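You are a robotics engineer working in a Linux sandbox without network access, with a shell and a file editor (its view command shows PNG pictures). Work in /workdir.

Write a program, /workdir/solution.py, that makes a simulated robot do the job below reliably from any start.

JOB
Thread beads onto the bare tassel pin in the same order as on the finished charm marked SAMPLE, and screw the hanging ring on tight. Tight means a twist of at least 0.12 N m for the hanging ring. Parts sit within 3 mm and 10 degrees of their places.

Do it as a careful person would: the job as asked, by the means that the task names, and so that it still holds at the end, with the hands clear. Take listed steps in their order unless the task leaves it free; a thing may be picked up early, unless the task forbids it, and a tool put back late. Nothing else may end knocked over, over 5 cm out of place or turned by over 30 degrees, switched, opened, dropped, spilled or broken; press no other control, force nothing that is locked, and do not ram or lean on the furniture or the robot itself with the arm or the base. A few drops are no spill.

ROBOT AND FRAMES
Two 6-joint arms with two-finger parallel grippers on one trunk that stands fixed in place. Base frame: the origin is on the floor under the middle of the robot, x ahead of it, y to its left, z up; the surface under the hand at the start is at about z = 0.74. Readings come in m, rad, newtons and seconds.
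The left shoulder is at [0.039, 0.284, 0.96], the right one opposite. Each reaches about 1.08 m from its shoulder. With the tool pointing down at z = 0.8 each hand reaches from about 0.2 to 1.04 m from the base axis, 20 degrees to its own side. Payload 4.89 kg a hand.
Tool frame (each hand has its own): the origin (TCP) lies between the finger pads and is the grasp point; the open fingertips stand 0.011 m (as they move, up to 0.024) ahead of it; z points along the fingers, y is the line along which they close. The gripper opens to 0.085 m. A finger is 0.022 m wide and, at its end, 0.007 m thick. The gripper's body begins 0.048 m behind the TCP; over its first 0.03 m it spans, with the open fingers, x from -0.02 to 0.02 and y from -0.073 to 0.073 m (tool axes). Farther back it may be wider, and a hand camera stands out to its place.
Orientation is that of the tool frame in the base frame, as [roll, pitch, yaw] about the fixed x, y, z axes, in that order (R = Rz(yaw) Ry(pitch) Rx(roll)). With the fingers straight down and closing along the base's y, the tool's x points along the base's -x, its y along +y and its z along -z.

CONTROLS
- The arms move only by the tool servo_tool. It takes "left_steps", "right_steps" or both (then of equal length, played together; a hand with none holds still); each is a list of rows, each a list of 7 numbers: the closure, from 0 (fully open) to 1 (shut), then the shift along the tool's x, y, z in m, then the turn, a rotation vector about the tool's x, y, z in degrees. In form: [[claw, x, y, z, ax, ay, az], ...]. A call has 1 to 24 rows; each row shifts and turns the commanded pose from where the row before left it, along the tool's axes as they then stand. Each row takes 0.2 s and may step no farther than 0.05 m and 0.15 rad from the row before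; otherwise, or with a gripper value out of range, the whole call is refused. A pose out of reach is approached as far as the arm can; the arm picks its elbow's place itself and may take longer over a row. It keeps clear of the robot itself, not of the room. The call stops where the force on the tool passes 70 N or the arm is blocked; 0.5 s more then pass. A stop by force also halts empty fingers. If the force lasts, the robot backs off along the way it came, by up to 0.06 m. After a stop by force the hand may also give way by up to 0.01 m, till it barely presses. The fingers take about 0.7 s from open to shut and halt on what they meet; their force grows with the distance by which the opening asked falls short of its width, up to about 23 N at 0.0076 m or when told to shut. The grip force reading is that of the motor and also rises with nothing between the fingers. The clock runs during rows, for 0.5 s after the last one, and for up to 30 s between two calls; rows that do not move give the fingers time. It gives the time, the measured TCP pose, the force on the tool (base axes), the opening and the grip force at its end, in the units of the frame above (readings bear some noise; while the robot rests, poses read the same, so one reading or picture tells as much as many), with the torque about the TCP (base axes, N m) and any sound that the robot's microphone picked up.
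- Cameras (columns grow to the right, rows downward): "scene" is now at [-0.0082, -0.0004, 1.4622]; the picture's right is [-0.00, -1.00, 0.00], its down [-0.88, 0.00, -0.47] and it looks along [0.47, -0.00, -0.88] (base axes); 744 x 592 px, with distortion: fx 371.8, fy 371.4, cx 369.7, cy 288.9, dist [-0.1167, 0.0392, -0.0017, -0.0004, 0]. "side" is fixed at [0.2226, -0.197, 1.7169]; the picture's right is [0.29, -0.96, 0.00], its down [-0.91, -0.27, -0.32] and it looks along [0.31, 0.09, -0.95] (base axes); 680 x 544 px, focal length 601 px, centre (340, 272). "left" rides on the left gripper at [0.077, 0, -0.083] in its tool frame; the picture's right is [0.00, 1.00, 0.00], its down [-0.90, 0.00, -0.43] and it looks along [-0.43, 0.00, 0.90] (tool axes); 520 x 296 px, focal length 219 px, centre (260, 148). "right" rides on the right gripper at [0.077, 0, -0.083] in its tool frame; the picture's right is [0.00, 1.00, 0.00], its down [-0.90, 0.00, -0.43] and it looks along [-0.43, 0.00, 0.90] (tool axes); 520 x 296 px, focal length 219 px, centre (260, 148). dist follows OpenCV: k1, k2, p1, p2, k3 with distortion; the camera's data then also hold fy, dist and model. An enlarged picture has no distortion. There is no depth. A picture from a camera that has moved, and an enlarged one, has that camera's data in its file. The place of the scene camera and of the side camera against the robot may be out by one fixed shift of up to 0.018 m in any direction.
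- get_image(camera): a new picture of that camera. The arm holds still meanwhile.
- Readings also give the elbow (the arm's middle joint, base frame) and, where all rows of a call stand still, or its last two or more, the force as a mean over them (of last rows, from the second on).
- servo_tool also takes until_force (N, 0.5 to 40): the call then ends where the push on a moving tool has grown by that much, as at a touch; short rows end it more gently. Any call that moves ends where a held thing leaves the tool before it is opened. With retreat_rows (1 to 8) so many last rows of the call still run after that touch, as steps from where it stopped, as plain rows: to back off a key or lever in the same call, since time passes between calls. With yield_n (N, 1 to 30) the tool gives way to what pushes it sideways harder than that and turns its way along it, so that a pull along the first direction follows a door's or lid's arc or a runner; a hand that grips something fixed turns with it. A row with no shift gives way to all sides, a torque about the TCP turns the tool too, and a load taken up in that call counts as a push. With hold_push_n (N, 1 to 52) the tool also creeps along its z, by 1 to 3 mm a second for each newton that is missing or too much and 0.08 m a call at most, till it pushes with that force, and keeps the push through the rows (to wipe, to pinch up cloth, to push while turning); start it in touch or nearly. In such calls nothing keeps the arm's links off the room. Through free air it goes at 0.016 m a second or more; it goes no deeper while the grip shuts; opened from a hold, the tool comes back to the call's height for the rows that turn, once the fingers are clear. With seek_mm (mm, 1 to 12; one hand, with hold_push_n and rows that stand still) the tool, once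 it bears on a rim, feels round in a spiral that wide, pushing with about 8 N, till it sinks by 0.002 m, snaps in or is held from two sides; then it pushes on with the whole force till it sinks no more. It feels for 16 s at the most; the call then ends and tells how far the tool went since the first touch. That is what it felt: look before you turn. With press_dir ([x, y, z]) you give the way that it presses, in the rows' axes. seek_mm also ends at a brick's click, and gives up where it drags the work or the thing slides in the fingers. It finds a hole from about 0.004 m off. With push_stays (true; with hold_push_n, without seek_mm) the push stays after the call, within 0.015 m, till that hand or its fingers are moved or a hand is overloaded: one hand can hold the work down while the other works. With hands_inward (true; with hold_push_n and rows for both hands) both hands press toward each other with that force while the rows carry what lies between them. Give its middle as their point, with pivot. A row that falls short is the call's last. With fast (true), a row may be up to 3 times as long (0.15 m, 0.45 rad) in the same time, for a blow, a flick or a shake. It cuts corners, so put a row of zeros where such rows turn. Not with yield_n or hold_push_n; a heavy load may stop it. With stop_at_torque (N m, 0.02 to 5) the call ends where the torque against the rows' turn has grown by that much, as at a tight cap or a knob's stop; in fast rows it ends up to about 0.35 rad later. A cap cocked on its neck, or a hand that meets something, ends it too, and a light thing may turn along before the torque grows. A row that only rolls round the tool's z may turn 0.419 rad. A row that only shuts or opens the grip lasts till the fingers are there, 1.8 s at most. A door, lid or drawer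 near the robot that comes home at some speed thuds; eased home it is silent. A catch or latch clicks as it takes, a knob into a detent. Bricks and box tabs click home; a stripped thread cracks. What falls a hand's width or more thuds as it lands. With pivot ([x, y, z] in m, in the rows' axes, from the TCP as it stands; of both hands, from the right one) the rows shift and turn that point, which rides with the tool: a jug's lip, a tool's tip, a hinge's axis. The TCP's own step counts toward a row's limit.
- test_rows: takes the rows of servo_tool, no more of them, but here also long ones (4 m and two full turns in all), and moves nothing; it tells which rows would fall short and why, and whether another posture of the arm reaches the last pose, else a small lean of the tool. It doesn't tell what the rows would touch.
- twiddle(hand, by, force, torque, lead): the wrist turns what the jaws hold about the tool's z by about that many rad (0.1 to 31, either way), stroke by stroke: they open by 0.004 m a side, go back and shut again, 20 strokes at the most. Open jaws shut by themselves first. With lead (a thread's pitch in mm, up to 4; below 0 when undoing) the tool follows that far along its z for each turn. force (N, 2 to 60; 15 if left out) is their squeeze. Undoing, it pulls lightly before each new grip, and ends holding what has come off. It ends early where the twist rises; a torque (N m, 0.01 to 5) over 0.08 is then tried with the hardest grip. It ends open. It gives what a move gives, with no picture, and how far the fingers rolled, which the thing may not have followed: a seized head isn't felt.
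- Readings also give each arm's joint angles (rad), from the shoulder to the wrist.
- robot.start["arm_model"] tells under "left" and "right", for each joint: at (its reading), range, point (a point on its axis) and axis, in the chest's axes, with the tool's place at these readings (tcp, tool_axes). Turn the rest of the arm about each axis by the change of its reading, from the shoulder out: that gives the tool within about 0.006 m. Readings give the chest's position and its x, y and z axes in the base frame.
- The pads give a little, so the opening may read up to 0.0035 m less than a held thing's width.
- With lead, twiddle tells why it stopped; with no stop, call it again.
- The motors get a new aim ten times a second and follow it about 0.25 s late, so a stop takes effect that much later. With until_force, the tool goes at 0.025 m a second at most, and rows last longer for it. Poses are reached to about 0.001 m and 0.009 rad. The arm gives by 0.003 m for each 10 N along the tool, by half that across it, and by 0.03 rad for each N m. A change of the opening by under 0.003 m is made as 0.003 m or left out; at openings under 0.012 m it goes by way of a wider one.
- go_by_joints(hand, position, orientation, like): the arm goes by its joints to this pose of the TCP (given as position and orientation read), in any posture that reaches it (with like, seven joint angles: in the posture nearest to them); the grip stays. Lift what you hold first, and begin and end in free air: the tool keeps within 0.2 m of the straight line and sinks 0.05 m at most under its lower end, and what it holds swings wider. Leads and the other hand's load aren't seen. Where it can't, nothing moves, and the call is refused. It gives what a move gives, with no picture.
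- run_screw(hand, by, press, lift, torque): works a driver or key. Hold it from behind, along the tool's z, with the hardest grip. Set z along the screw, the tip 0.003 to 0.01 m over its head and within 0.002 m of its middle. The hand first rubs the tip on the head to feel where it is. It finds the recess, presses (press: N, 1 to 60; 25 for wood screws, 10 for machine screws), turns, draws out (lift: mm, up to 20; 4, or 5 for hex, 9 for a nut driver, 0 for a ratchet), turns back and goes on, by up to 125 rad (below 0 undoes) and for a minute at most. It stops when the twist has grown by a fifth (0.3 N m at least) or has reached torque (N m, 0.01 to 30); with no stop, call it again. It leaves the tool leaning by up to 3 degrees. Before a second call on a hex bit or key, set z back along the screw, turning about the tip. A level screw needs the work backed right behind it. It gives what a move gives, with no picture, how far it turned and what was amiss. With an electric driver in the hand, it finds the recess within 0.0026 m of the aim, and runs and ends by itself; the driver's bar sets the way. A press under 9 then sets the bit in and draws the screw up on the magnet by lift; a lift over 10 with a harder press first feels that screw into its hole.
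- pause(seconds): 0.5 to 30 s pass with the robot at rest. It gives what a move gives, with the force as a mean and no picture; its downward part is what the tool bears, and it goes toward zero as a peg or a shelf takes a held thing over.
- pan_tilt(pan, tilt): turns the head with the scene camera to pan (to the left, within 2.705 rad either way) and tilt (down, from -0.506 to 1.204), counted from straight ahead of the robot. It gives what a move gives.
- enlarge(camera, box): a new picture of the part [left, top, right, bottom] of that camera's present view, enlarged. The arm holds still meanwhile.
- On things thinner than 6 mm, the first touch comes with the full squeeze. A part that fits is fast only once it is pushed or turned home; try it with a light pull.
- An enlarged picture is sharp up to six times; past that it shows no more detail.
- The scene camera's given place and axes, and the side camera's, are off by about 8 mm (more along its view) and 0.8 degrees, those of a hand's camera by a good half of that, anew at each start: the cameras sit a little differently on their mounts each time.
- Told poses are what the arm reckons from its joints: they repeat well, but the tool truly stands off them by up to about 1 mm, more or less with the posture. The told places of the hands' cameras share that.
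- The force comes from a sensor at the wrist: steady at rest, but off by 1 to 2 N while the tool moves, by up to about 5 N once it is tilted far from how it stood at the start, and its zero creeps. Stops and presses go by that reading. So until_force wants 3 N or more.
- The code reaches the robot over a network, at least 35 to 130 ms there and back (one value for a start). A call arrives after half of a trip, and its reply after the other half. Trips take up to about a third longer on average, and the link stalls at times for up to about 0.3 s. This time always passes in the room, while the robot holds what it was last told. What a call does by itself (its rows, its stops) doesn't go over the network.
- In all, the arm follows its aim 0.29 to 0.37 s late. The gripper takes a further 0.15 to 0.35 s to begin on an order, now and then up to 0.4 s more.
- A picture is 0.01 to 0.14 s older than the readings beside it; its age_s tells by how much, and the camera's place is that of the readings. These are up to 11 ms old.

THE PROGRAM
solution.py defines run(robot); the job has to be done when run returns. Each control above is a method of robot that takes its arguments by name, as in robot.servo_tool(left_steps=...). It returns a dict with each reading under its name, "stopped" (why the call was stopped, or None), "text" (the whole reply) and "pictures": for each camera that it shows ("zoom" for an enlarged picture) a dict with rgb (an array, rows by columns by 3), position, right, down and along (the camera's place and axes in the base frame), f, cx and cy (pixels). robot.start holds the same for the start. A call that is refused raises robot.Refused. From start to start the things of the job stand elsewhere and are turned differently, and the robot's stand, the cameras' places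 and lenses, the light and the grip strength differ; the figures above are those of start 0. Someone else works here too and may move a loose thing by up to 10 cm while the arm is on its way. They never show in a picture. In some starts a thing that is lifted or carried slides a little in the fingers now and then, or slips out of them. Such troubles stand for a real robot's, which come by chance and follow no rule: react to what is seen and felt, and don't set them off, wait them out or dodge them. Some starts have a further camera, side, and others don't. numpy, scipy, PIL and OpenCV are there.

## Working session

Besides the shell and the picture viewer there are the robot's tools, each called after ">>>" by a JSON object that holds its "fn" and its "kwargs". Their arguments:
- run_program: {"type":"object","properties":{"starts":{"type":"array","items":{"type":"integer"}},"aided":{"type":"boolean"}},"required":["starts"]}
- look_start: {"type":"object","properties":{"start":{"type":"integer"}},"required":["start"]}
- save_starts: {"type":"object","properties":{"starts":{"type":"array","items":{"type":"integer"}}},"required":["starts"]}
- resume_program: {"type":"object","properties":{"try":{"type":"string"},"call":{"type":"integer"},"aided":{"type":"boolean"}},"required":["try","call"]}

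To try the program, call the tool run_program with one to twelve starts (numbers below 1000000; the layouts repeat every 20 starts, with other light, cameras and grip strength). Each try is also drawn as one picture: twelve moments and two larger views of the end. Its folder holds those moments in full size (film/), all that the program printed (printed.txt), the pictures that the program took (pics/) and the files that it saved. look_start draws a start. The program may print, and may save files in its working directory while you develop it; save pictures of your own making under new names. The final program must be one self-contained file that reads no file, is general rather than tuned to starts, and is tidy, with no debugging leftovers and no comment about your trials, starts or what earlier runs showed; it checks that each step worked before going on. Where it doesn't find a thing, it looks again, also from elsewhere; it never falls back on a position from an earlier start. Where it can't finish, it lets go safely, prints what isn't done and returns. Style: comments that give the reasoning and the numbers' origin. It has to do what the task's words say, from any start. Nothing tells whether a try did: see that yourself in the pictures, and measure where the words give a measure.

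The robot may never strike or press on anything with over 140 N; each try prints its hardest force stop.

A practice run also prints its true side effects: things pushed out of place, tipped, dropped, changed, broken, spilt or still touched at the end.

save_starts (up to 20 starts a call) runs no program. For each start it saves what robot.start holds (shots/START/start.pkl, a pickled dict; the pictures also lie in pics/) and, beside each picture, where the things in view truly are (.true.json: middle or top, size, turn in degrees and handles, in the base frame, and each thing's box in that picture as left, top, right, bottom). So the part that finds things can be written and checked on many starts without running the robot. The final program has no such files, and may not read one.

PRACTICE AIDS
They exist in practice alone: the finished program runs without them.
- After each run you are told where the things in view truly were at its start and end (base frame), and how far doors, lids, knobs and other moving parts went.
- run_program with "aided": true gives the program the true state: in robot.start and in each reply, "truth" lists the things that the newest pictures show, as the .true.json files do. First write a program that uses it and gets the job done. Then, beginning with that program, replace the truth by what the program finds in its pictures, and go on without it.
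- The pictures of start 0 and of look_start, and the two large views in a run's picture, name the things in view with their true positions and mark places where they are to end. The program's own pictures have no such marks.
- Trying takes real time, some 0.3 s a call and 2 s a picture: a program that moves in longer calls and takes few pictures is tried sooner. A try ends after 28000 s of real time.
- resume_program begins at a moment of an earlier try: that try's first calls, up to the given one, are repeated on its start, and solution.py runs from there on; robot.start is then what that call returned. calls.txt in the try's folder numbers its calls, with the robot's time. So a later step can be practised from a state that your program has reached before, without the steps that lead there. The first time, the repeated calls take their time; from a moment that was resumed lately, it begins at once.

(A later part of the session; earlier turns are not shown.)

```bash
cd /workdir; ls; ls dev dev/parts runs; wc -l dev/parts/*
```

```text
dev
pics
runs
shots
solution.py
start0
dev:
__pycache__
build.py
common.py
core.py
data.py
lib.py
ov.py
parts
rec.py
scenes0.png
scenes1.png
scenes2.png
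scenes3.png
scenes4.png
sh.py
show.py
t1.py
t2.py
t3.py
t_cal.py
t_col.py
t_id.py
t_pad.py
t_prof.py
t_read.py
t_ring.py
t_spot.py
t_st.py
t_stand.py
t_stand2.py
t_th.py
t_tip.py
trace.py
v.png
v2.png
vis0.py

dev/parts:
00_head.py
10_geometry.py
20_pictures.py
25_parts.py
30_arm.py
40_desk.py
45_find.py
50_scene.py
60_grips.py
70_job.py

runs:
002_start0
003_start0
004_start0
005_start0
006_start0
007_start0
008_start0
009_start0
010_start5
011_start0
012_start20
012_start23
013_start21
013_start22
013_start23
013_start24
013_start27
013_start28
013_start30
013_start32
013_start34
013_start38
014_start1
015_start1
016_start0
016_start12
016_start18
016_start2
016_start3
016_start4
016_start7
016_start8
   29 dev/parts/00_head.py
   86 dev/parts/10_geometry.py
  183 dev/parts/20_pictures.py
   84 dev/parts/25_parts.py
  280 dev/parts/30_arm.py
   29 dev/parts/40_desk.py
  226 dev/parts/45_find.py
  193 dev/parts/50_scene.py
   71 dev/parts/60_grips.py
  378 dev/parts/70_job.py
 1559 total
```

```bash
cd /workdir; cat dev/parts/00_head* dev/parts/10_geometry* dev/parts/20_pictures*
```

```text
"""Thread the beads onto the tassel pin in the sample's order and screw the hanging ring on."""
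import copy
from contextlib import contextmanager
from dataclasses import dataclass
from functools import cached_property, partial
from itertools import islice

import cv2
import numpy as np
from scipy.spatial.transform import Rotation, Slerp

X, Y, Z = np.eye(3)
MM, DEG = 0.001, np.pi / 180

DESK = 0.74         # height of the desk, as stated
OPEN = 0.0852       # the gap that the fully open fingers read
MARGIN = 0.025      # room kept on free moves: model errors of 5 mm plus cut corners


class Trouble(Exception):
    """A step did not work."""


class Slipped(Trouble):
    """What the hand held has left it."""


class Hopeless(Trouble):
    """Trying again would not help."""


# ---------------------------------------------------------------- geometry

def turn(vector):
    """Rotation matrices for rotation vectors."""
    return Rotation.from_rotvec(vector).as_matrix()


def angle(R):
    """How far rotation matrices turn."""
    return np.arccos(np.clip((np.trace(R, axis1=-2, axis2=-1) - 1) / 2, -1, 1))


def length(v):
    return np.linalg.norm(v, axis=-1)


def unit(v):
    return v / np.maximum(length(v), 1e-12)[..., None]


def dot(a, b):
    return (a * b).sum(-1)


def heading(yaw):
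    """Level unit vectors."""
    return np.stack([np.cos(yaw), np.sin(yaw), np.zeros_like(yaw)], -1)


def swing(a, b):
    """The least rotation that takes the direction a to b."""
    return turn(unit(np.cross(a, b)) * np.arccos(np.clip(dot(a, b), -1, 1))[..., None])


def grid(*axes):
    """Every combination of the given values, one flat array for each axis."""
    return [values.ravel() for values in np.meshgrid(*axes, indexing="ij")]


def line(start, goal):
    """Poses along a straight move, close enough together to check for collisions."""
    (p, R), (q, S) = start, goal
    spin = Rotation.from_matrix(R.T @ S).as_rotvec()
    share = np.linspace(0, 1, 2 + int(max(length(q - p) / 0.008, length(spin) / 0.04)))[:, None]
    return p + share * (q - p), R @ turn(share * spin)


def join(*parts):
    """Chain paths, outlines or sets of balls, which all are pairs of arrays."""
    return np.concatenate([a for a, _ in parts]), np.concatenate([b for _, b in parts])


class Block:
    """An obstacle: a box with rounded edges. Without width it is a rod or a ball."""

    def __init__(self, origin, axes, low, high, radius=0.0):
        low, high = np.asarray(low, float), np.asarray(high, float)
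        self.centre, self.axes = origin + axes @ (low + high) / 2, axes
        self.half, self.radius = (high - low) / 2, radius

    @classmethod
    def rod(cls, a, b, radius):
        along = unit(b - a)
        return cls(a, swing(Z, along), (0, 0, 0), (0, 0, length(b - a)), radius)

    def distance(self, points):
        outside = np.maximum(np.abs((points - self.centre) @ self.axes) - self.half, 0)
        return np.sqrt(np.einsum("...i,...i", outside, outside)) - self.radius


def nearest(blocks, points):
    """The distance of each point from the nearest block."""
    least = np.full(points.shape[:-1], np.inf)
    for block in blocks:
        least = np.minimum(least, block.distance(points))
    return least


def in_sight(blocks, eyes, points):
    """Whether no block stands between an eye and a point; either may be many."""
    reach = np.arange(0.012, 0.42, 0.008)[:, None]  # nothing on the desk is higher than 0.27 m
    span = (eyes - points)[..., None, :]
    probes = points[..., None, :] + unit(span) * np.minimum(reach, length(span)[..., None])
    return nearest(blocks, probes).min(-1) > 0.004


# ---------------------------------------------------------------- pictures

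def pick(image, uv):
    """An image's values at any array of pixel places."""
    flat = np.asarray(uv, np.float32).reshape(-1, 2)
    sheet = np.resize(flat, (len(flat) // 1024 + 1, 1024, 2))  # remap wants a 2-D map
    values = cv2.remap(image, sheet, None, cv2.INTER_LINEAR, borderMode=cv2.BORDER_REPLICATE)
    return values.reshape(sheet.size // 2, -1)[:len(flat)].reshape(np.shape(uv)[:-1] + image.shape[2:])


def tint(rgb):
    """Colours as log ratios red/green and blue/green, which light and shade leave alone, and
    a log lightness that counts for less."""
    log = np.log(np.asarray(rgb, np.float32) + 4)
    return np.stack([log[..., 0] - log[..., 1], log[..., 2] - log[..., 1], 0.4 * log.mean(-1)], -1)


class View:
    """A picture with the pinhole camera that took it: its eye, and axes right, down, along."""

    def __init__(self, picture, eye, axes):
        self.rgb, self.f = picture["rgb"], picture["f"]
        self.centre = np.array([picture["cx"], picture["cy"]]) - 0.5
        self.eye, self.axes = eye, axes

    def within(self, p, R):
        """The same view, told in the frame of a pose."""
        view = copy.copy(self)
        view.eye, view.axes = (self.eye - p) @ R, R.T @ self.axes
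        return view

    def project(self, points):
        seen = (points - self.eye) @ self.axes
        return seen[..., :2] / np.maximum(seen[..., 2:], 1e-3) * self.f + self.centre

    def ray(self, uv):
        xy = (uv - self.centre) / self.f
        return np.concatenate([xy, np.ones_like(xy[..., :1])], -1) @ self.axes.T

    def at_height(self, uv, z):
        """Where pixels' rays meet a level plane."""
        ray = self.ray(uv)
        return self.eye + ray * (z - self.eye[2]) / ray[..., 2:]

    def inside(self, uv, border=2):
        return ((uv > border) & (uv < np.array(self.rgb.shape[1::-1]) - 1 - border)).all(-1)

    @cached_property
    def edges(self):
        """The colour gradient's tensor (xx - yy, 2 xy, xx + yy), scaled so that 1 stands well
        above the picture's grain. The root evens out light and dark parts."""
        image = cv2.GaussianBlur(np.sqrt(self.rgb.astype(np.float32) + 8), (0, 0), 1.0)
        gx, gy = cv2.Sobel(image, cv2.CV_32F, 1, 0), cv2.Sobel(image, cv2.CV_32F, 0, 1)
        xx, xy, yy = dot(gx, gx), dot(gx, gy), dot(gy, gy)
        return np.dstack([xx - yy, 2 * xy, xx + yy]) / (6 * np.median(xx + yy) + 1e-6)

    def across(self, uv, normal):
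        """The strength of edges that lie across a normal, and that of all edges there."""
        edge, (nu, nv) = pick(self.edges, uv), np.moveaxis(normal, -1, 0)
        return edge[..., 0] * (nu * nu - nv * nv) + edge[..., 1] * 2 * nu * nv, edge[..., 2]

    def agreement(self, uv, normal):
        """1 on a clear edge that runs as expected, 0 on none, -1 on one that crosses it."""
        strength, total = self.across(uv, normal)
        return strength / (total + 1)

    def trace(self, outline, t, R):
        """The points of a body's outline that are in the picture, their pixels and normals.
        An outline gives points and tangents in the body's frame for an eye in that frame."""
        points, tangents = outline((self.eye - t) @ R)
        points = t + points @ R.T
        uv = self.project(points)
        run = unit(self.project(points + 1e-4 * tangents @ R.T) - uv)
        keep = self.inside(uv)
        return points[keep], uv[keep], run[keep, ::-1] * (-1, 1)


def matches(views, outline, t, R, shifts):
    """How well a body's outline agrees with the edges in the views, up to 1, for each shift."""
    scores = []
    for view in views:
        points, _, normal = view.trace(outline, t, R)
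        scores.append(view.agreement(view.project(points + shifts[:, None]), normal))
    scores = np.concatenate(scores, 1)
    return scores.sum(1) / max(scores.shape[1], 20)


def match(views, outline, t, R):
    return matches(views, outline, t, R, np.zeros((1, 3)))[0]


def search(views, outline, t, R, shifts):
    """The place that matches best among many near t."""
    return t + shifts[matches(views, outline, t, R, shifts).argmax()]


def lattice(step, *spans):
    """Shifts on a grid, out to the given vectors and their opposites."""
    counts = [np.linspace(-1, 1, 2 * int(np.ceil(length(span) / step)) + 1) for span in spans]
    return np.stack(grid(*counts), -1) @ np.array(spans)


def fit(views, outline, t0, R0, slack, reaches=(6, 4, 3, 2, 1.5, 1.5)):
    """Draw a body's outline onto the edges of the views, and give its pose and its match.

    Each outline point looks along its normal for an edge, within ever fewer pixels, and a
    robust least-squares step moves the body. slack says how far it may plausibly be off:
    three shifts and three turns, along and about the axes of the views' frame."""
    change, prior = np.zeros(6), 1 / np.square(slack)
    for reach in reaches:
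        t, R = t0 + change[:3], turn(change[3:]) @ R0
        slopes, misses, weights = [], [], []
        for view in views:
            points, uv, normal = view.trace(outline, t, R)
            if len(uv) == 0:
                continue
            offset = np.arange(-reach - 0.5, reach + 0.51, 0.5)
            strength, _ = view.across(uv[:, None] + offset[:, None] * normal[:, None], normal[:, None])
            strength = np.log1p(np.maximum(strength, 0))
            left, middle, right = strength[:, :-2], strength[:, 1:-1], strength[:, 2:]
            worth = (((middle >= left) & (middle > right)) * np.minimum(middle, 2.5)
                     * np.exp(-0.5 * (offset[1:-1] / reach) ** 2))
            best = np.arange(len(uv)), worth.argmax(1)
            bend = np.minimum(left[best] - 2 * middle[best] + right[best], -1e-6)
            misses.append(offset[1:-1][best[1]] + np.clip((left - right)[best] / bend / 4, -0.25, 0.25))
            weights.append(np.minimum(worth[best], 1))
            seen = (points - view.eye) @ view.axes
            slope = np.c_[normal, -dot(normal, seen[:, :2]) / seen[:, 2]] @ view.axes.T * view.f / seen[:, 2:]
            slopes.append(np.c_[slope, np.cross(points - t, slope)])
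        if not slopes:
            break
        slope, miss, weight = map(np.concatenate, (slopes, misses, weights))
        step = np.zeros(6)
        for _ in range(4):
            # The 4 allows for neighbouring points erring together.
            heavy = slope.T * weight / (1 + (3 * (miss - slope @ step) / reach) ** 2) / 4
            step = np.linalg.solve(heavy @ slope + np.diag(prior), heavy @ miss - prior * change)
        change += step
    t, R = t0 + change[:3], turn(change[3:]) @ R0
    return t, R, match(views, outline, t, R)


def segments(pairs, step):
    """Points and tangents along straight edges."""
    parts = []
    for a, b in np.asarray(pairs, float):
        count = max(2, int(length(b - a) / step))
        parts.append((a + np.outer((np.arange(count) + 0.5) / count, b - a), np.tile(unit(b - a), (count, 1))))
    return join(*parts)


def circle(radius, height, count):
    around = np.arange(count) * 2 * np.pi / count
    return radius * heading(around) + height * Z, heading(around + np.pi / 2)


def box_edges(low, high, eye):
    """The edges of a box that can be seen from an eye."""
    ends, pairs = np.array([low, high], float), []
    for k, a, b in zip(*grid(range(3), (0, 1), (0, 1))):
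        i, j = (k + 1) % 3, (k + 2) % 3
        if (eye[i] - ends[a, i]) * (2 * a - 1) > 0 or (eye[j] - ends[b, j]) * (2 * b - 1) > 0:
            edge = ends.copy()
            edge[:, i], edge[:, j] = ends[a, i], ends[b, j]
            pairs.append(edge)
    return pairs


def silhouette(cloud, eye, count):
    """Points and tangents round a convex cloud as an eye sees it."""
    look = unit(cloud.mean(0) - eye)
    frame = swing(Z, look)
    seen = (cloud - eye) @ frame
    flat = seen[:, :2] / seen[:, 2:]
    hull = cv2.convexHull((flat * 1e3).astype(np.float32), returnPoints=False).ravel()
    hull = np.r_[hull, hull[0]]
    way = np.r_[0, np.cumsum(length(np.diff(flat[hull], axis=0)))]
    marks = (np.arange(count) + 0.5) * way[-1] / count
    k = np.searchsorted(way, marks) - 1
    run = cloud[hull[k + 1]] - cloud[hull[k]]
    return cloud[hull[k]] + run * ((marks - way[k]) / np.diff(way)[k])[:, None], unit(run)
```

```bash
cd /workdir; cat dev/parts/25_parts* dev/parts/30_arm*
```

```text
# ---------------------------------------------------------------- beads and ring

@dataclass(frozen=True)
class Kind:
    """A kind of bead: a barrel about z with two flat faces, its middle at the origin."""
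    name: str
    width: float
    height: float
    face: float     # width of the flat faces
    colour: tuple   # its tint, with the lightness counted from that of the ground

    @cached_property
    def cloud(self):
        """Points on the surface; its profile is a circular arc."""
        bulge, half = (self.width - self.face) / 2 + 1e-6, self.height / 2
        arc = (half ** 2 + bulge ** 2) / (2 * bulge)
        return np.vstack([circle(self.width / 2 - arc + np.sqrt(arc ** 2 - z ** 2), z, 40)[0]
                          for z in np.linspace(-half, half, 9)])

    def unlike(self, tints):
        """How far tints lie from this kind's, in units of the spread between lamps and cameras.
        The strength of a colour and its lightness vary more than its hue."""
        hue = np.array([*self.colour[:2], 0])
        axes = np.array([unit(hue), np.cross(Z, unit(hue)), Z])
        return length((tints - self.colour) @ axes.T / (0.15 + 0.25 * length(hue), 0.14 + 0.04 * length(hue), 0.2))

    def outline(self, eye):
        """The silhouette and, on a face that looks toward the eye, its rim and the hole's."""
        parts = [silhouette(self.cloud, eye, 48)]
        if abs(eye[2]) - self.height / 2 > 0.2 * length(eye):
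            z = np.sign(eye[2]) * self.height / 2
            parts += [circle(self.face / 2, z, 20), circle(MOUTH / 2, z, 14)]
        return join(*parts)


class Ring(Kind):
    """The hanging ring: a cap, which is its barrel, under a loop in the x-z plane."""
    LOOP, WIRE, RISE = 8.6 * MM, 1.6 * MM, 17.7 * MM   # the loop's radii; its middle over the cap's

    def outline(self, eye):
        """The cap's silhouette and top rim and both sides of the wire, less what the wire hides."""
        middle, tangents = (part[:, [0, 2, 1]] for part in circle(self.LOOP, 0, 40))
        middle = middle + self.RISE * Z
        edge = self.WIRE * unit(np.cross(tangents, eye - middle))
        points, tangents = join(silhouette(self.cloud, eye, 32), circle(self.width / 2, self.height / 2, 16),
                                (middle + edge, tangents), (middle - edge, tangents))
        sight, toward = unit(eye - points)[:, None], middle - points[:, None]
        hidden = (dot(toward, sight) > self.WIRE) & (length(np.cross(toward, sight)) < 0.8 * self.WIRE)
        return points[~hidden.any(1)], tangents[~hidden.any(1)]


MOUTH = 6.6 * MM    # a bead's hole is 4 mm wide and opens out to this
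KINDS = [Kind(name, width * MM, height * MM, face * MM, colour) for name, width, height, face, colour in [
    ("gold spacer", 19, 9, 16.7, (0.3, -0.82, -0.15)),
    ("red barrel", 21, 18, 16.2, (1.08, -0.23, -0.27)),
    ("long amber", 27, 30, 18.2, (0.64, -1.12, -0.14)),
    ("black disc", 23, 9, 20.3, (0.09, -0.12, -0.29)),
    ("rose quartz", 24, 20, 13.6, (0.35, -0.07, 0.1)),
    ("white disc", 23, 9, 20.3, (0.04, -0.12, 0.25)),
    ("green jade", 19, 14, 14.1, (-0.5, -0.37, -0.14)),
    ("blue barrel", 21, 18, 16.2, (-0.22, 0.56, -0.25)),
    ("purple amethyst", 24, 20, 13.6, (0.41, 0.56, -0.15))]]
RING = Ring("hanging ring", 15 * MM, 12 * MM, 15 * MM, (0.33, -0.88, -0.2))


@dataclass(eq=False)
class Thing:
    """A bead or the ring, with its pose."""
    kind: Kind
    t: np.ndarray
    R: np.ndarray

    def balls(self):
        kind = self.kind
        if kind is RING:
            points, radii = np.outer((0, kind.RISE), Z), np.array([kind.width / 2, kind.LOOP + kind.WIRE])
        else:
            points, radii = np.outer((-1, 1), Z) * max(kind.height - kind.face, 0) / 2, np.full(2, kind.width / 2)
        return self.t + points @ self.R.T, radii

    def blocks(self):
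        return [Block.rod(point, point, radius) for point, radius in zip(*self.balls())]


# ---------------------------------------------------------------- the arms

# The hand camera as stated: its eye, and its axes right, down and along, in the tool frame.
CAMERA = np.array([0.077, 0, -0.083]), turn(-25.5 * DEG * Y) @ turn(90 * DEG * Z)
# The fingers fill the lower part of its picture, so it is aimed by a ray 13.5 degrees higher.
GAZE = turn(-12 * DEG * Y) @ Z


def fingertip(gap):
    """How far the fingertips stand ahead of the TCP. The fingers swing on 57.5 mm links,
    which gives the stated 11 mm when open and 24 mm when shut."""
    return np.sqrt(0.0575 ** 2 - (gap / 2 - 0.0057) ** 2) - 0.033


def balls(rods):
    """Balls that fill rods, each given as (end, end, radius) in mm."""
    filled = []
    for a, b, radius in rods:
        count = 1 + int(np.ceil(length(np.subtract(b, a)) / max(1.2 * radius, 4)))
        filled.append((np.linspace(a, b, count) * MM, np.full(count, radius * MM)))
    return join(*filled)


def hand_shape(gap):
    """The gripper with its camera as balls in the tool frame. The sizes are the stated ones,
    filled out from pictures of one hand taken by the other."""
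    inner, tip = gap / 2 / MM, fingertip(gap) / MM
    finger = [((-11, y, tip), (11, y, tip), 0) for y in (inner, inner + 7.5)]
    finger += [((x, inner + 4, tip - 4), (x, inner + 4, tip - 36), 4) for x in (-7, 7)]
    finger += [((0, inner + 8, tip - 15), (0, inner + 8, tip - 35), 7),
               ((0, inner + 22, tip - 46), (0, 58, -68), 13)]
    finger += [((x, inner + 14, tip - 50), (x, 22, -55), 7) for x in (-13, 13)]
    body = [((x, -32, -58), (x, 32, -58), 10) for x in (-10, 10)]
    body += [((0, -24, -82), (0, 24, -82), 24), ((0, 0, -118), (0, 0, -160), 42),
             ((-43, 0, -102), (-43, 0, -102), 28),      # the box behind the palm
             ((82, 0, -100), (45, 0, -118), 22)]        # the camera and its bracket
    points, radii = balls(finger)
    body = [(a, b, radius + 4) for a, b, radius in body]    # the body is known less well
    return join((points, radii), (points * (1, -1, 1), radii), balls(body))


class Arm:
    """One arm: its kinematics, its way through the room, and its moves.

    A posture is (swing, lift, elbow, pitch, bend, roll): the six joints, except that the
    pitch of the wrist is counted from the level and the bend from the arm's plane."""

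    # Link lengths and offsets, from arm_model.
    UPPER, FORE, SIDE, WRIST, TOOL = 0.425, 0.392, 0.134, 0.100, 0.242
    # Joint ranges, narrowed to keep off the stretched and the folded elbow and the flat wrist.
    LOW = np.array([-2.0, -1.2, 0.22, -1.2, -1.15, -3.0])
    HIGH = np.array([2.0, 1.9, 2.62, 1.65, 1.15, 3.0])

    def __init__(self, robot, name):
        self.robot, self.name = robot, name
        self.inward = 1 if name == "right" else -1
        self.shoulder = np.array([0.06, -0.42 * self.inward, 0.96])
        self.opening = OPEN     # what the fingers were last told
        self.held = None        # the thing between them, in the tool frame
        self.attitude = None    # the tool's orientation when it took that thing
        self.mount = CAMERA     # the camera's eye and axes in the tool frame
        self.note(robot.start)

    def note(self, reply):
        self.p = np.array(reply[self.name + "_position"])
        self.R = Rotation.from_euler("xyz", reply[self.name + "_orientation"]).as_matrix()
        self.gap = reply[self.name + "_finger_gap"]
        self.force = np.array(reply[self.name + "_contact_force"])
        self.torque = np.array(reply[self.name + "_torque"])

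    @property
    def pose(self):
        return self.p, self.R

    def posture(self, p, R):
        """Inverse kinematics, elbow up as at the start. NaN where the pose is out of reach."""
        x, z = R[..., 0], R[..., 2]
        centre = p - self.TOOL * z - self.shoulder
        with np.errstate(invalid="ignore"):
            yaw = (np.arctan2(centre[..., 1], centre[..., 0])
                   - self.inward * np.arcsin(self.SIDE / length(centre[..., :2])))
            out, side = heading(yaw), heading(yaw + np.pi / 2)
            ahead = unit(np.cross(z, side))
            wrist = centre - self.WRIST * ahead
            far, high = dot(wrist, out), wrist[..., 2]
            elbow = np.arccos((far ** 2 + high ** 2 - self.UPPER ** 2 - self.FORE ** 2)
                              / (2 * self.UPPER * self.FORE))
            lift = np.arctan2(far, high) - np.arctan2(self.FORE * np.sin(elbow),
                                                      self.UPPER + self.FORE * np.cos(elbow))
            return np.stack([yaw, lift, elbow, np.arctan2(ahead[..., 2], dot(ahead, out)),
                             np.arcsin(dot(z, side)),
                             np.arctan2(dot(np.cross(x, ahead), z), -dot(x, ahead))], -1)

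    def skeleton(self, q):
        """Forward kinematics: the TCP's pose, and the links as rods (end, end, radius)."""
        out, side = heading(q[..., 0]), heading(q[..., 0] + np.pi / 2)
        lift, elbow, pitch, bend, roll = (q[..., i, None] for i in range(1, 6))
        joint = self.shoulder + self.UPPER * (np.sin(lift) * out + np.cos(lift) * Z)
        wrist = joint + self.FORE * (np.sin(lift + elbow) * out + np.cos(lift + elbow) * Z)
        ahead = np.cos(pitch) * out + np.sin(pitch) * Z
        z = np.cos(bend) * np.cross(side, ahead) + np.sin(bend) * side
        x = np.sin(roll) * np.cross(ahead, z) - np.cos(roll) * ahead
        offset = self.inward * self.SIDE * side
        centre = wrist + offset + self.WRIST * ahead
        links = [(self.shoulder + offset, joint + offset, 0.065), (joint + offset, joint, 0.065),
                 (joint, wrist, 0.045), (wrist - 0.1 * offset, wrist + offset, 0.047),
                 (wrist + offset, centre, 0.047), (centre - 0.02 * z, centre + 0.07 * z, 0.047)]
        return centre + self.TOOL * z, np.stack([x, np.cross(z, x), z], -1), links

    def blocks(self):
        """This arm as an obstacle to the other."""
        p, R, links = self.skeleton(self.posture(*self.pose))
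        return [Block.rod(*link) for link in links] + [
            Block(p, R, (-0.06, -0.075, -0.17), (0.095, 0.075, 0.025))]

    def room(self, blocks, p, R, gap=None, load=None, spare=0.04):
        """For each pose, the least distance of the arm, the hand and a load from the blocks. It is
        -1 where the arm folds too near to itself, or has less than spare rad left in a joint."""
        q = self.posture(p, R)
        able = ((q > self.LOW + spare) & (q < self.HIGH - spare)).all(-1)
        room = np.full(able.shape, -1.0)
        if not able.any():
            return room
        p, R, links = self.skeleton(q[able])
        points, radii = hand_shape(self.gap if gap is None else gap)
        if load:
            points, radii = join((points, radii), load.balls())
        hand = p[:, None] + points @ R.swapaxes(1, 2)
        share = np.linspace(0, 1, 9)[:, None]
        limbs = np.concatenate([a[:, None] + share * (b - a)[:, None] for a, b, _ in links], 1)
        thick = np.repeat([radius for _, _, radius in links], len(share))
        least = (nearest(blocks, np.concatenate([hand, limbs], 1)) - np.r_[radii, thick]).min(1)
        # The controller stops the hand about 5 cm short of the arm's own long links.
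        bulk, own = radii > 0.015, slice(0, 3 * len(share))
        fold = length(hand[:, bulk, None] - limbs[:, None, own]) - radii[bulk, None] - thick[own]
        room[able] = np.where(fold.min((1, 2)) > 0.032 + spare / 10, least, -1)
        return room

    def travel(self, p, R):
        """How far the joints have to turn from here to each pose; the small ones count less."""
        change = self.posture(p, R) - self.posture(*self.pose)
        return length(change * (1, 1, 1, 0.5, 0.5, 0.3))

    def raised(self, p, R, height):
        """The pose lifted to a height, and drawn toward the shoulder if reach demands it."""
        inward = unit((self.shoulder - p) * (1, 1, 0))
        for pull in np.arange(0, 0.3, 0.02):
            top = np.array([p[0], p[1], max(p[2], height)]) + pull * inward
            if self.posture(top, R)[2] > self.LOW[2] + 0.02:
                break
        return top, R

    def route(self, blocks, goal):
        """A clear path to a pose, or None: up, across by the joints and down, as low as will do.
        It keeps MARGIN off everything, except close to ends that are themselves tighter. Along
        a wall the elbow may stay that tight, so high paths are also tried with no more room."""
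        room = partial(self.room, blocks, load=self.held, spare=0)
        ends = np.clip(room(*map(np.array, zip(self.pose, goal))), -0.02, MARGIN)
        if ends[1] < 0:
            return None
        heights = np.r_[0, DESK + np.arange(0.1, 0.66, 0.05)]
        for height, gain in [(height, 0.15) for height in heights] + [(height, 0) for height in heights[6:]]:
            up, down = self.raised(*self.pose, height), self.raised(*goal, height)
            a, b = self.posture(*up), self.posture(*down)
            if np.isnan(a + b).any():
                continue
            across = self.skeleton(np.linspace(a, b, 2 + int(length(b - a) / 0.015)))[:2]
            p, R = join(line(self.pose, up), across, line(down, goal))
            need = (ends + gain * length((p[:, None] - p[[0, -1]])[..., :2])).min(1)
            if (room(p, R) > np.minimum(need - 2 * MM, MARGIN)).all():
                return p, R
        return None

    @staticmethod
    def waypoints(path, step, spin):
        """A path thinned to evenly spaced poses at most about step and spin apart."""
        p, R = path
        effort = np.maximum(length(np.diff(p, axis=0)) / step, angle(R[:-1].swapaxes(1, 2) @ R[1:]) / spin)
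        total = np.r_[0, np.cumsum(effort + 1e-9)]
        marks = np.linspace(0, total[-1], 1 + int(np.ceil(total[-1])))[1:]
        places = np.stack([np.interp(marks, total, axis) for axis in p.T], 1)
        return list(zip(places, Slerp(total, Rotation.from_matrix(R))(marks).as_matrix()))

    def rows(self, poses):
        """The rows that lead from the present pose through these."""
        rows = []
        for (p, R), (q, S) in zip([self.pose] + poses, poses):
            spin = Rotation.from_matrix(R.T @ S).as_rotvec(degrees=True)
            rows.append(np.r_[1 - self.opening / OPEN, (q - p) @ R, spin].tolist())
        return rows

    def able(self, path):
        """The robot's own word on whether the arm can follow a path."""
        p, R = path
        keep = np.linspace(0, len(p) - 1, 21).round().astype(int)[1:]
        reply = self.robot.test_rows(**{self.name + "_steps": self.rows(list(zip(p[keep], R[keep])))})
        return self.name + " hand would fall short" not in reply

    def play(self, rows, **options):
        """Run rows. Tells whether a touch or a twist that was asked for ended them."""
        reply = self.robot.servo_tool(**{self.name + "_steps": rows}, **options)
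        self.note(reply)
        why = reply["stopped"] or ""
        if "left the tool" in why:
            raise Slipped("it slipped out of the fingers")
        if why and "asked" not in why:
            raise Trouble(f"the {self.name} arm was stopped: {why}")
        return bool(why)

    def follow(self, path, step=0.04, spin=0.13, **options):
        """Go along a path, step and spin a row. Tells whether a touch ended the move."""
        poses = self.waypoints(path, step, spin)
        for first in range(0, len(poses), 24):
            part = poses[first:first + 24]
            if self.play(self.rows(part), **options):
                return True
            if length(self.p - part[-1][0]) > 0.006:
                raise Trouble(f"the {self.name} arm fell short")
        return False

    def straight(self, p, R=None, **options):
        return self.follow(line(self.pose, (p, self.R if R is None else R)), **options)

    def fingers(self, opening):
        """Open or shut, and wait until the fingers are there."""
        self.opening = min(opening, OPEN)
        self.play(self.rows([self.pose]))

    def view(self, point, zoom):
        """A new picture, enlarged round a point."""
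        eye, axes = self.p + self.R @ self.mount[0], self.R @ self.mount[1]
        told = self.robot.start["pictures"][self.name]
        whole = np.array(told["rgb"].shape[1::-1])
        size = np.floor(whole / zoom)
        corner = np.clip(View(told, eye, axes).project(point) - size / 2, 0, whole - size).round()
        reply = self.robot.enlarge(camera=self.name, box=np.r_[corner, corner + size].astype(int).tolist())
        return View(reply["pictures"]["zoom"], eye, axes)

    def close_up(self, point):
        """A picture that spans about 7 cm from top to bottom at a point."""
        return self.view(point, np.clip(length(self.p + self.R @ self.mount[0] - point) / 0.05, 1, 6))

    def sees(self, points):
        """Whether points in the tool frame are in the camera's field, clear of the hand and its load."""
        inner, tip = self.gap / 2, fingertip(self.gap)
        parts = [((-0.02, -0.075, -0.1), (0.02, 0.075, -0.02))]
        parts += [((-0.011, y, -0.02), (0.011, y + 0.015, tip)) for y in (inner, -inner - 0.015)]
        blocks = [Block(np.zeros(3), np.eye(3), *part) for part in parts] + (self.held.blocks() if self.held else [])
        view = View(self.robot.start["pictures"][self.name], *self.mount)
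        return view.inside(view.project(points), 10) & in_sight(blocks, view.eye, points)

    def calibrate(self):
        """Find how the camera truly sits, from where it sees the open finger pads. The stated
        mount is off by several mm, more than a bead's hole allows. Tells whether that worked."""
        def views(zoom, *aims):
            return [self.view(self.p + self.R @ aim, zoom).within(self.p, self.R) for aim in aims]

        self.mount, t, R = CAMERA, np.zeros(3), np.eye(3)
        pads = [(0.011, side * OPEN / 2, 0) for side in (-1, 1)]
        for seen, step, spans in ((views(1, np.zeros(3)), 1.5, (12, 12, 21)), (views(2.5, *pads), 0.4, (2, 2, 4))):
            t = search(seen, pad_outline, t, R, lattice(step * MM, *(CAMERA[1] * spans * MM).T))
            t, R, score = fit(seen, pad_outline, t, R, [0.01] * 6, (3, 2, 2, 1.5))
        if score > 0.65:    # a right fit matches 0.85 or better
            self.mount = R.T @ (CAMERA[0] - t), R.T @ CAMERA[1]
        return score > 0.65

    def vantages(self, blocks, target, distance, toward):
        """Poses that aim the camera at a point from a distance. The cost grows with the way there
        and with the angle to the direction toward. Gives (cost, arm, pose, eye) for each."""
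        tilt, bearing, spin = grid(np.arange(0, 61, 12) * DEG, np.arange(0, 360, 30) * DEG,
                                   np.arange(0, 360, 30) * DEG)
        lean = turn(tilt[:, None] * heading(bearing))
        R = lean @ turn((spin + tilt)[:, None] * Z) @ turn(np.pi * Y) @ swing(GAZE, Z)
        eye = target + distance * lean[..., 2]
        p = eye - R @ self.mount[0]
        good = self.room(blocks, p, R) > MARGIN
        cost = 3 * length(lean[..., 2] - unit(toward)) + self.travel(p, R)
        return [(cost[i], self, (p[i], R[i]), eye[i]) for i in np.flatnonzero(good)]
```

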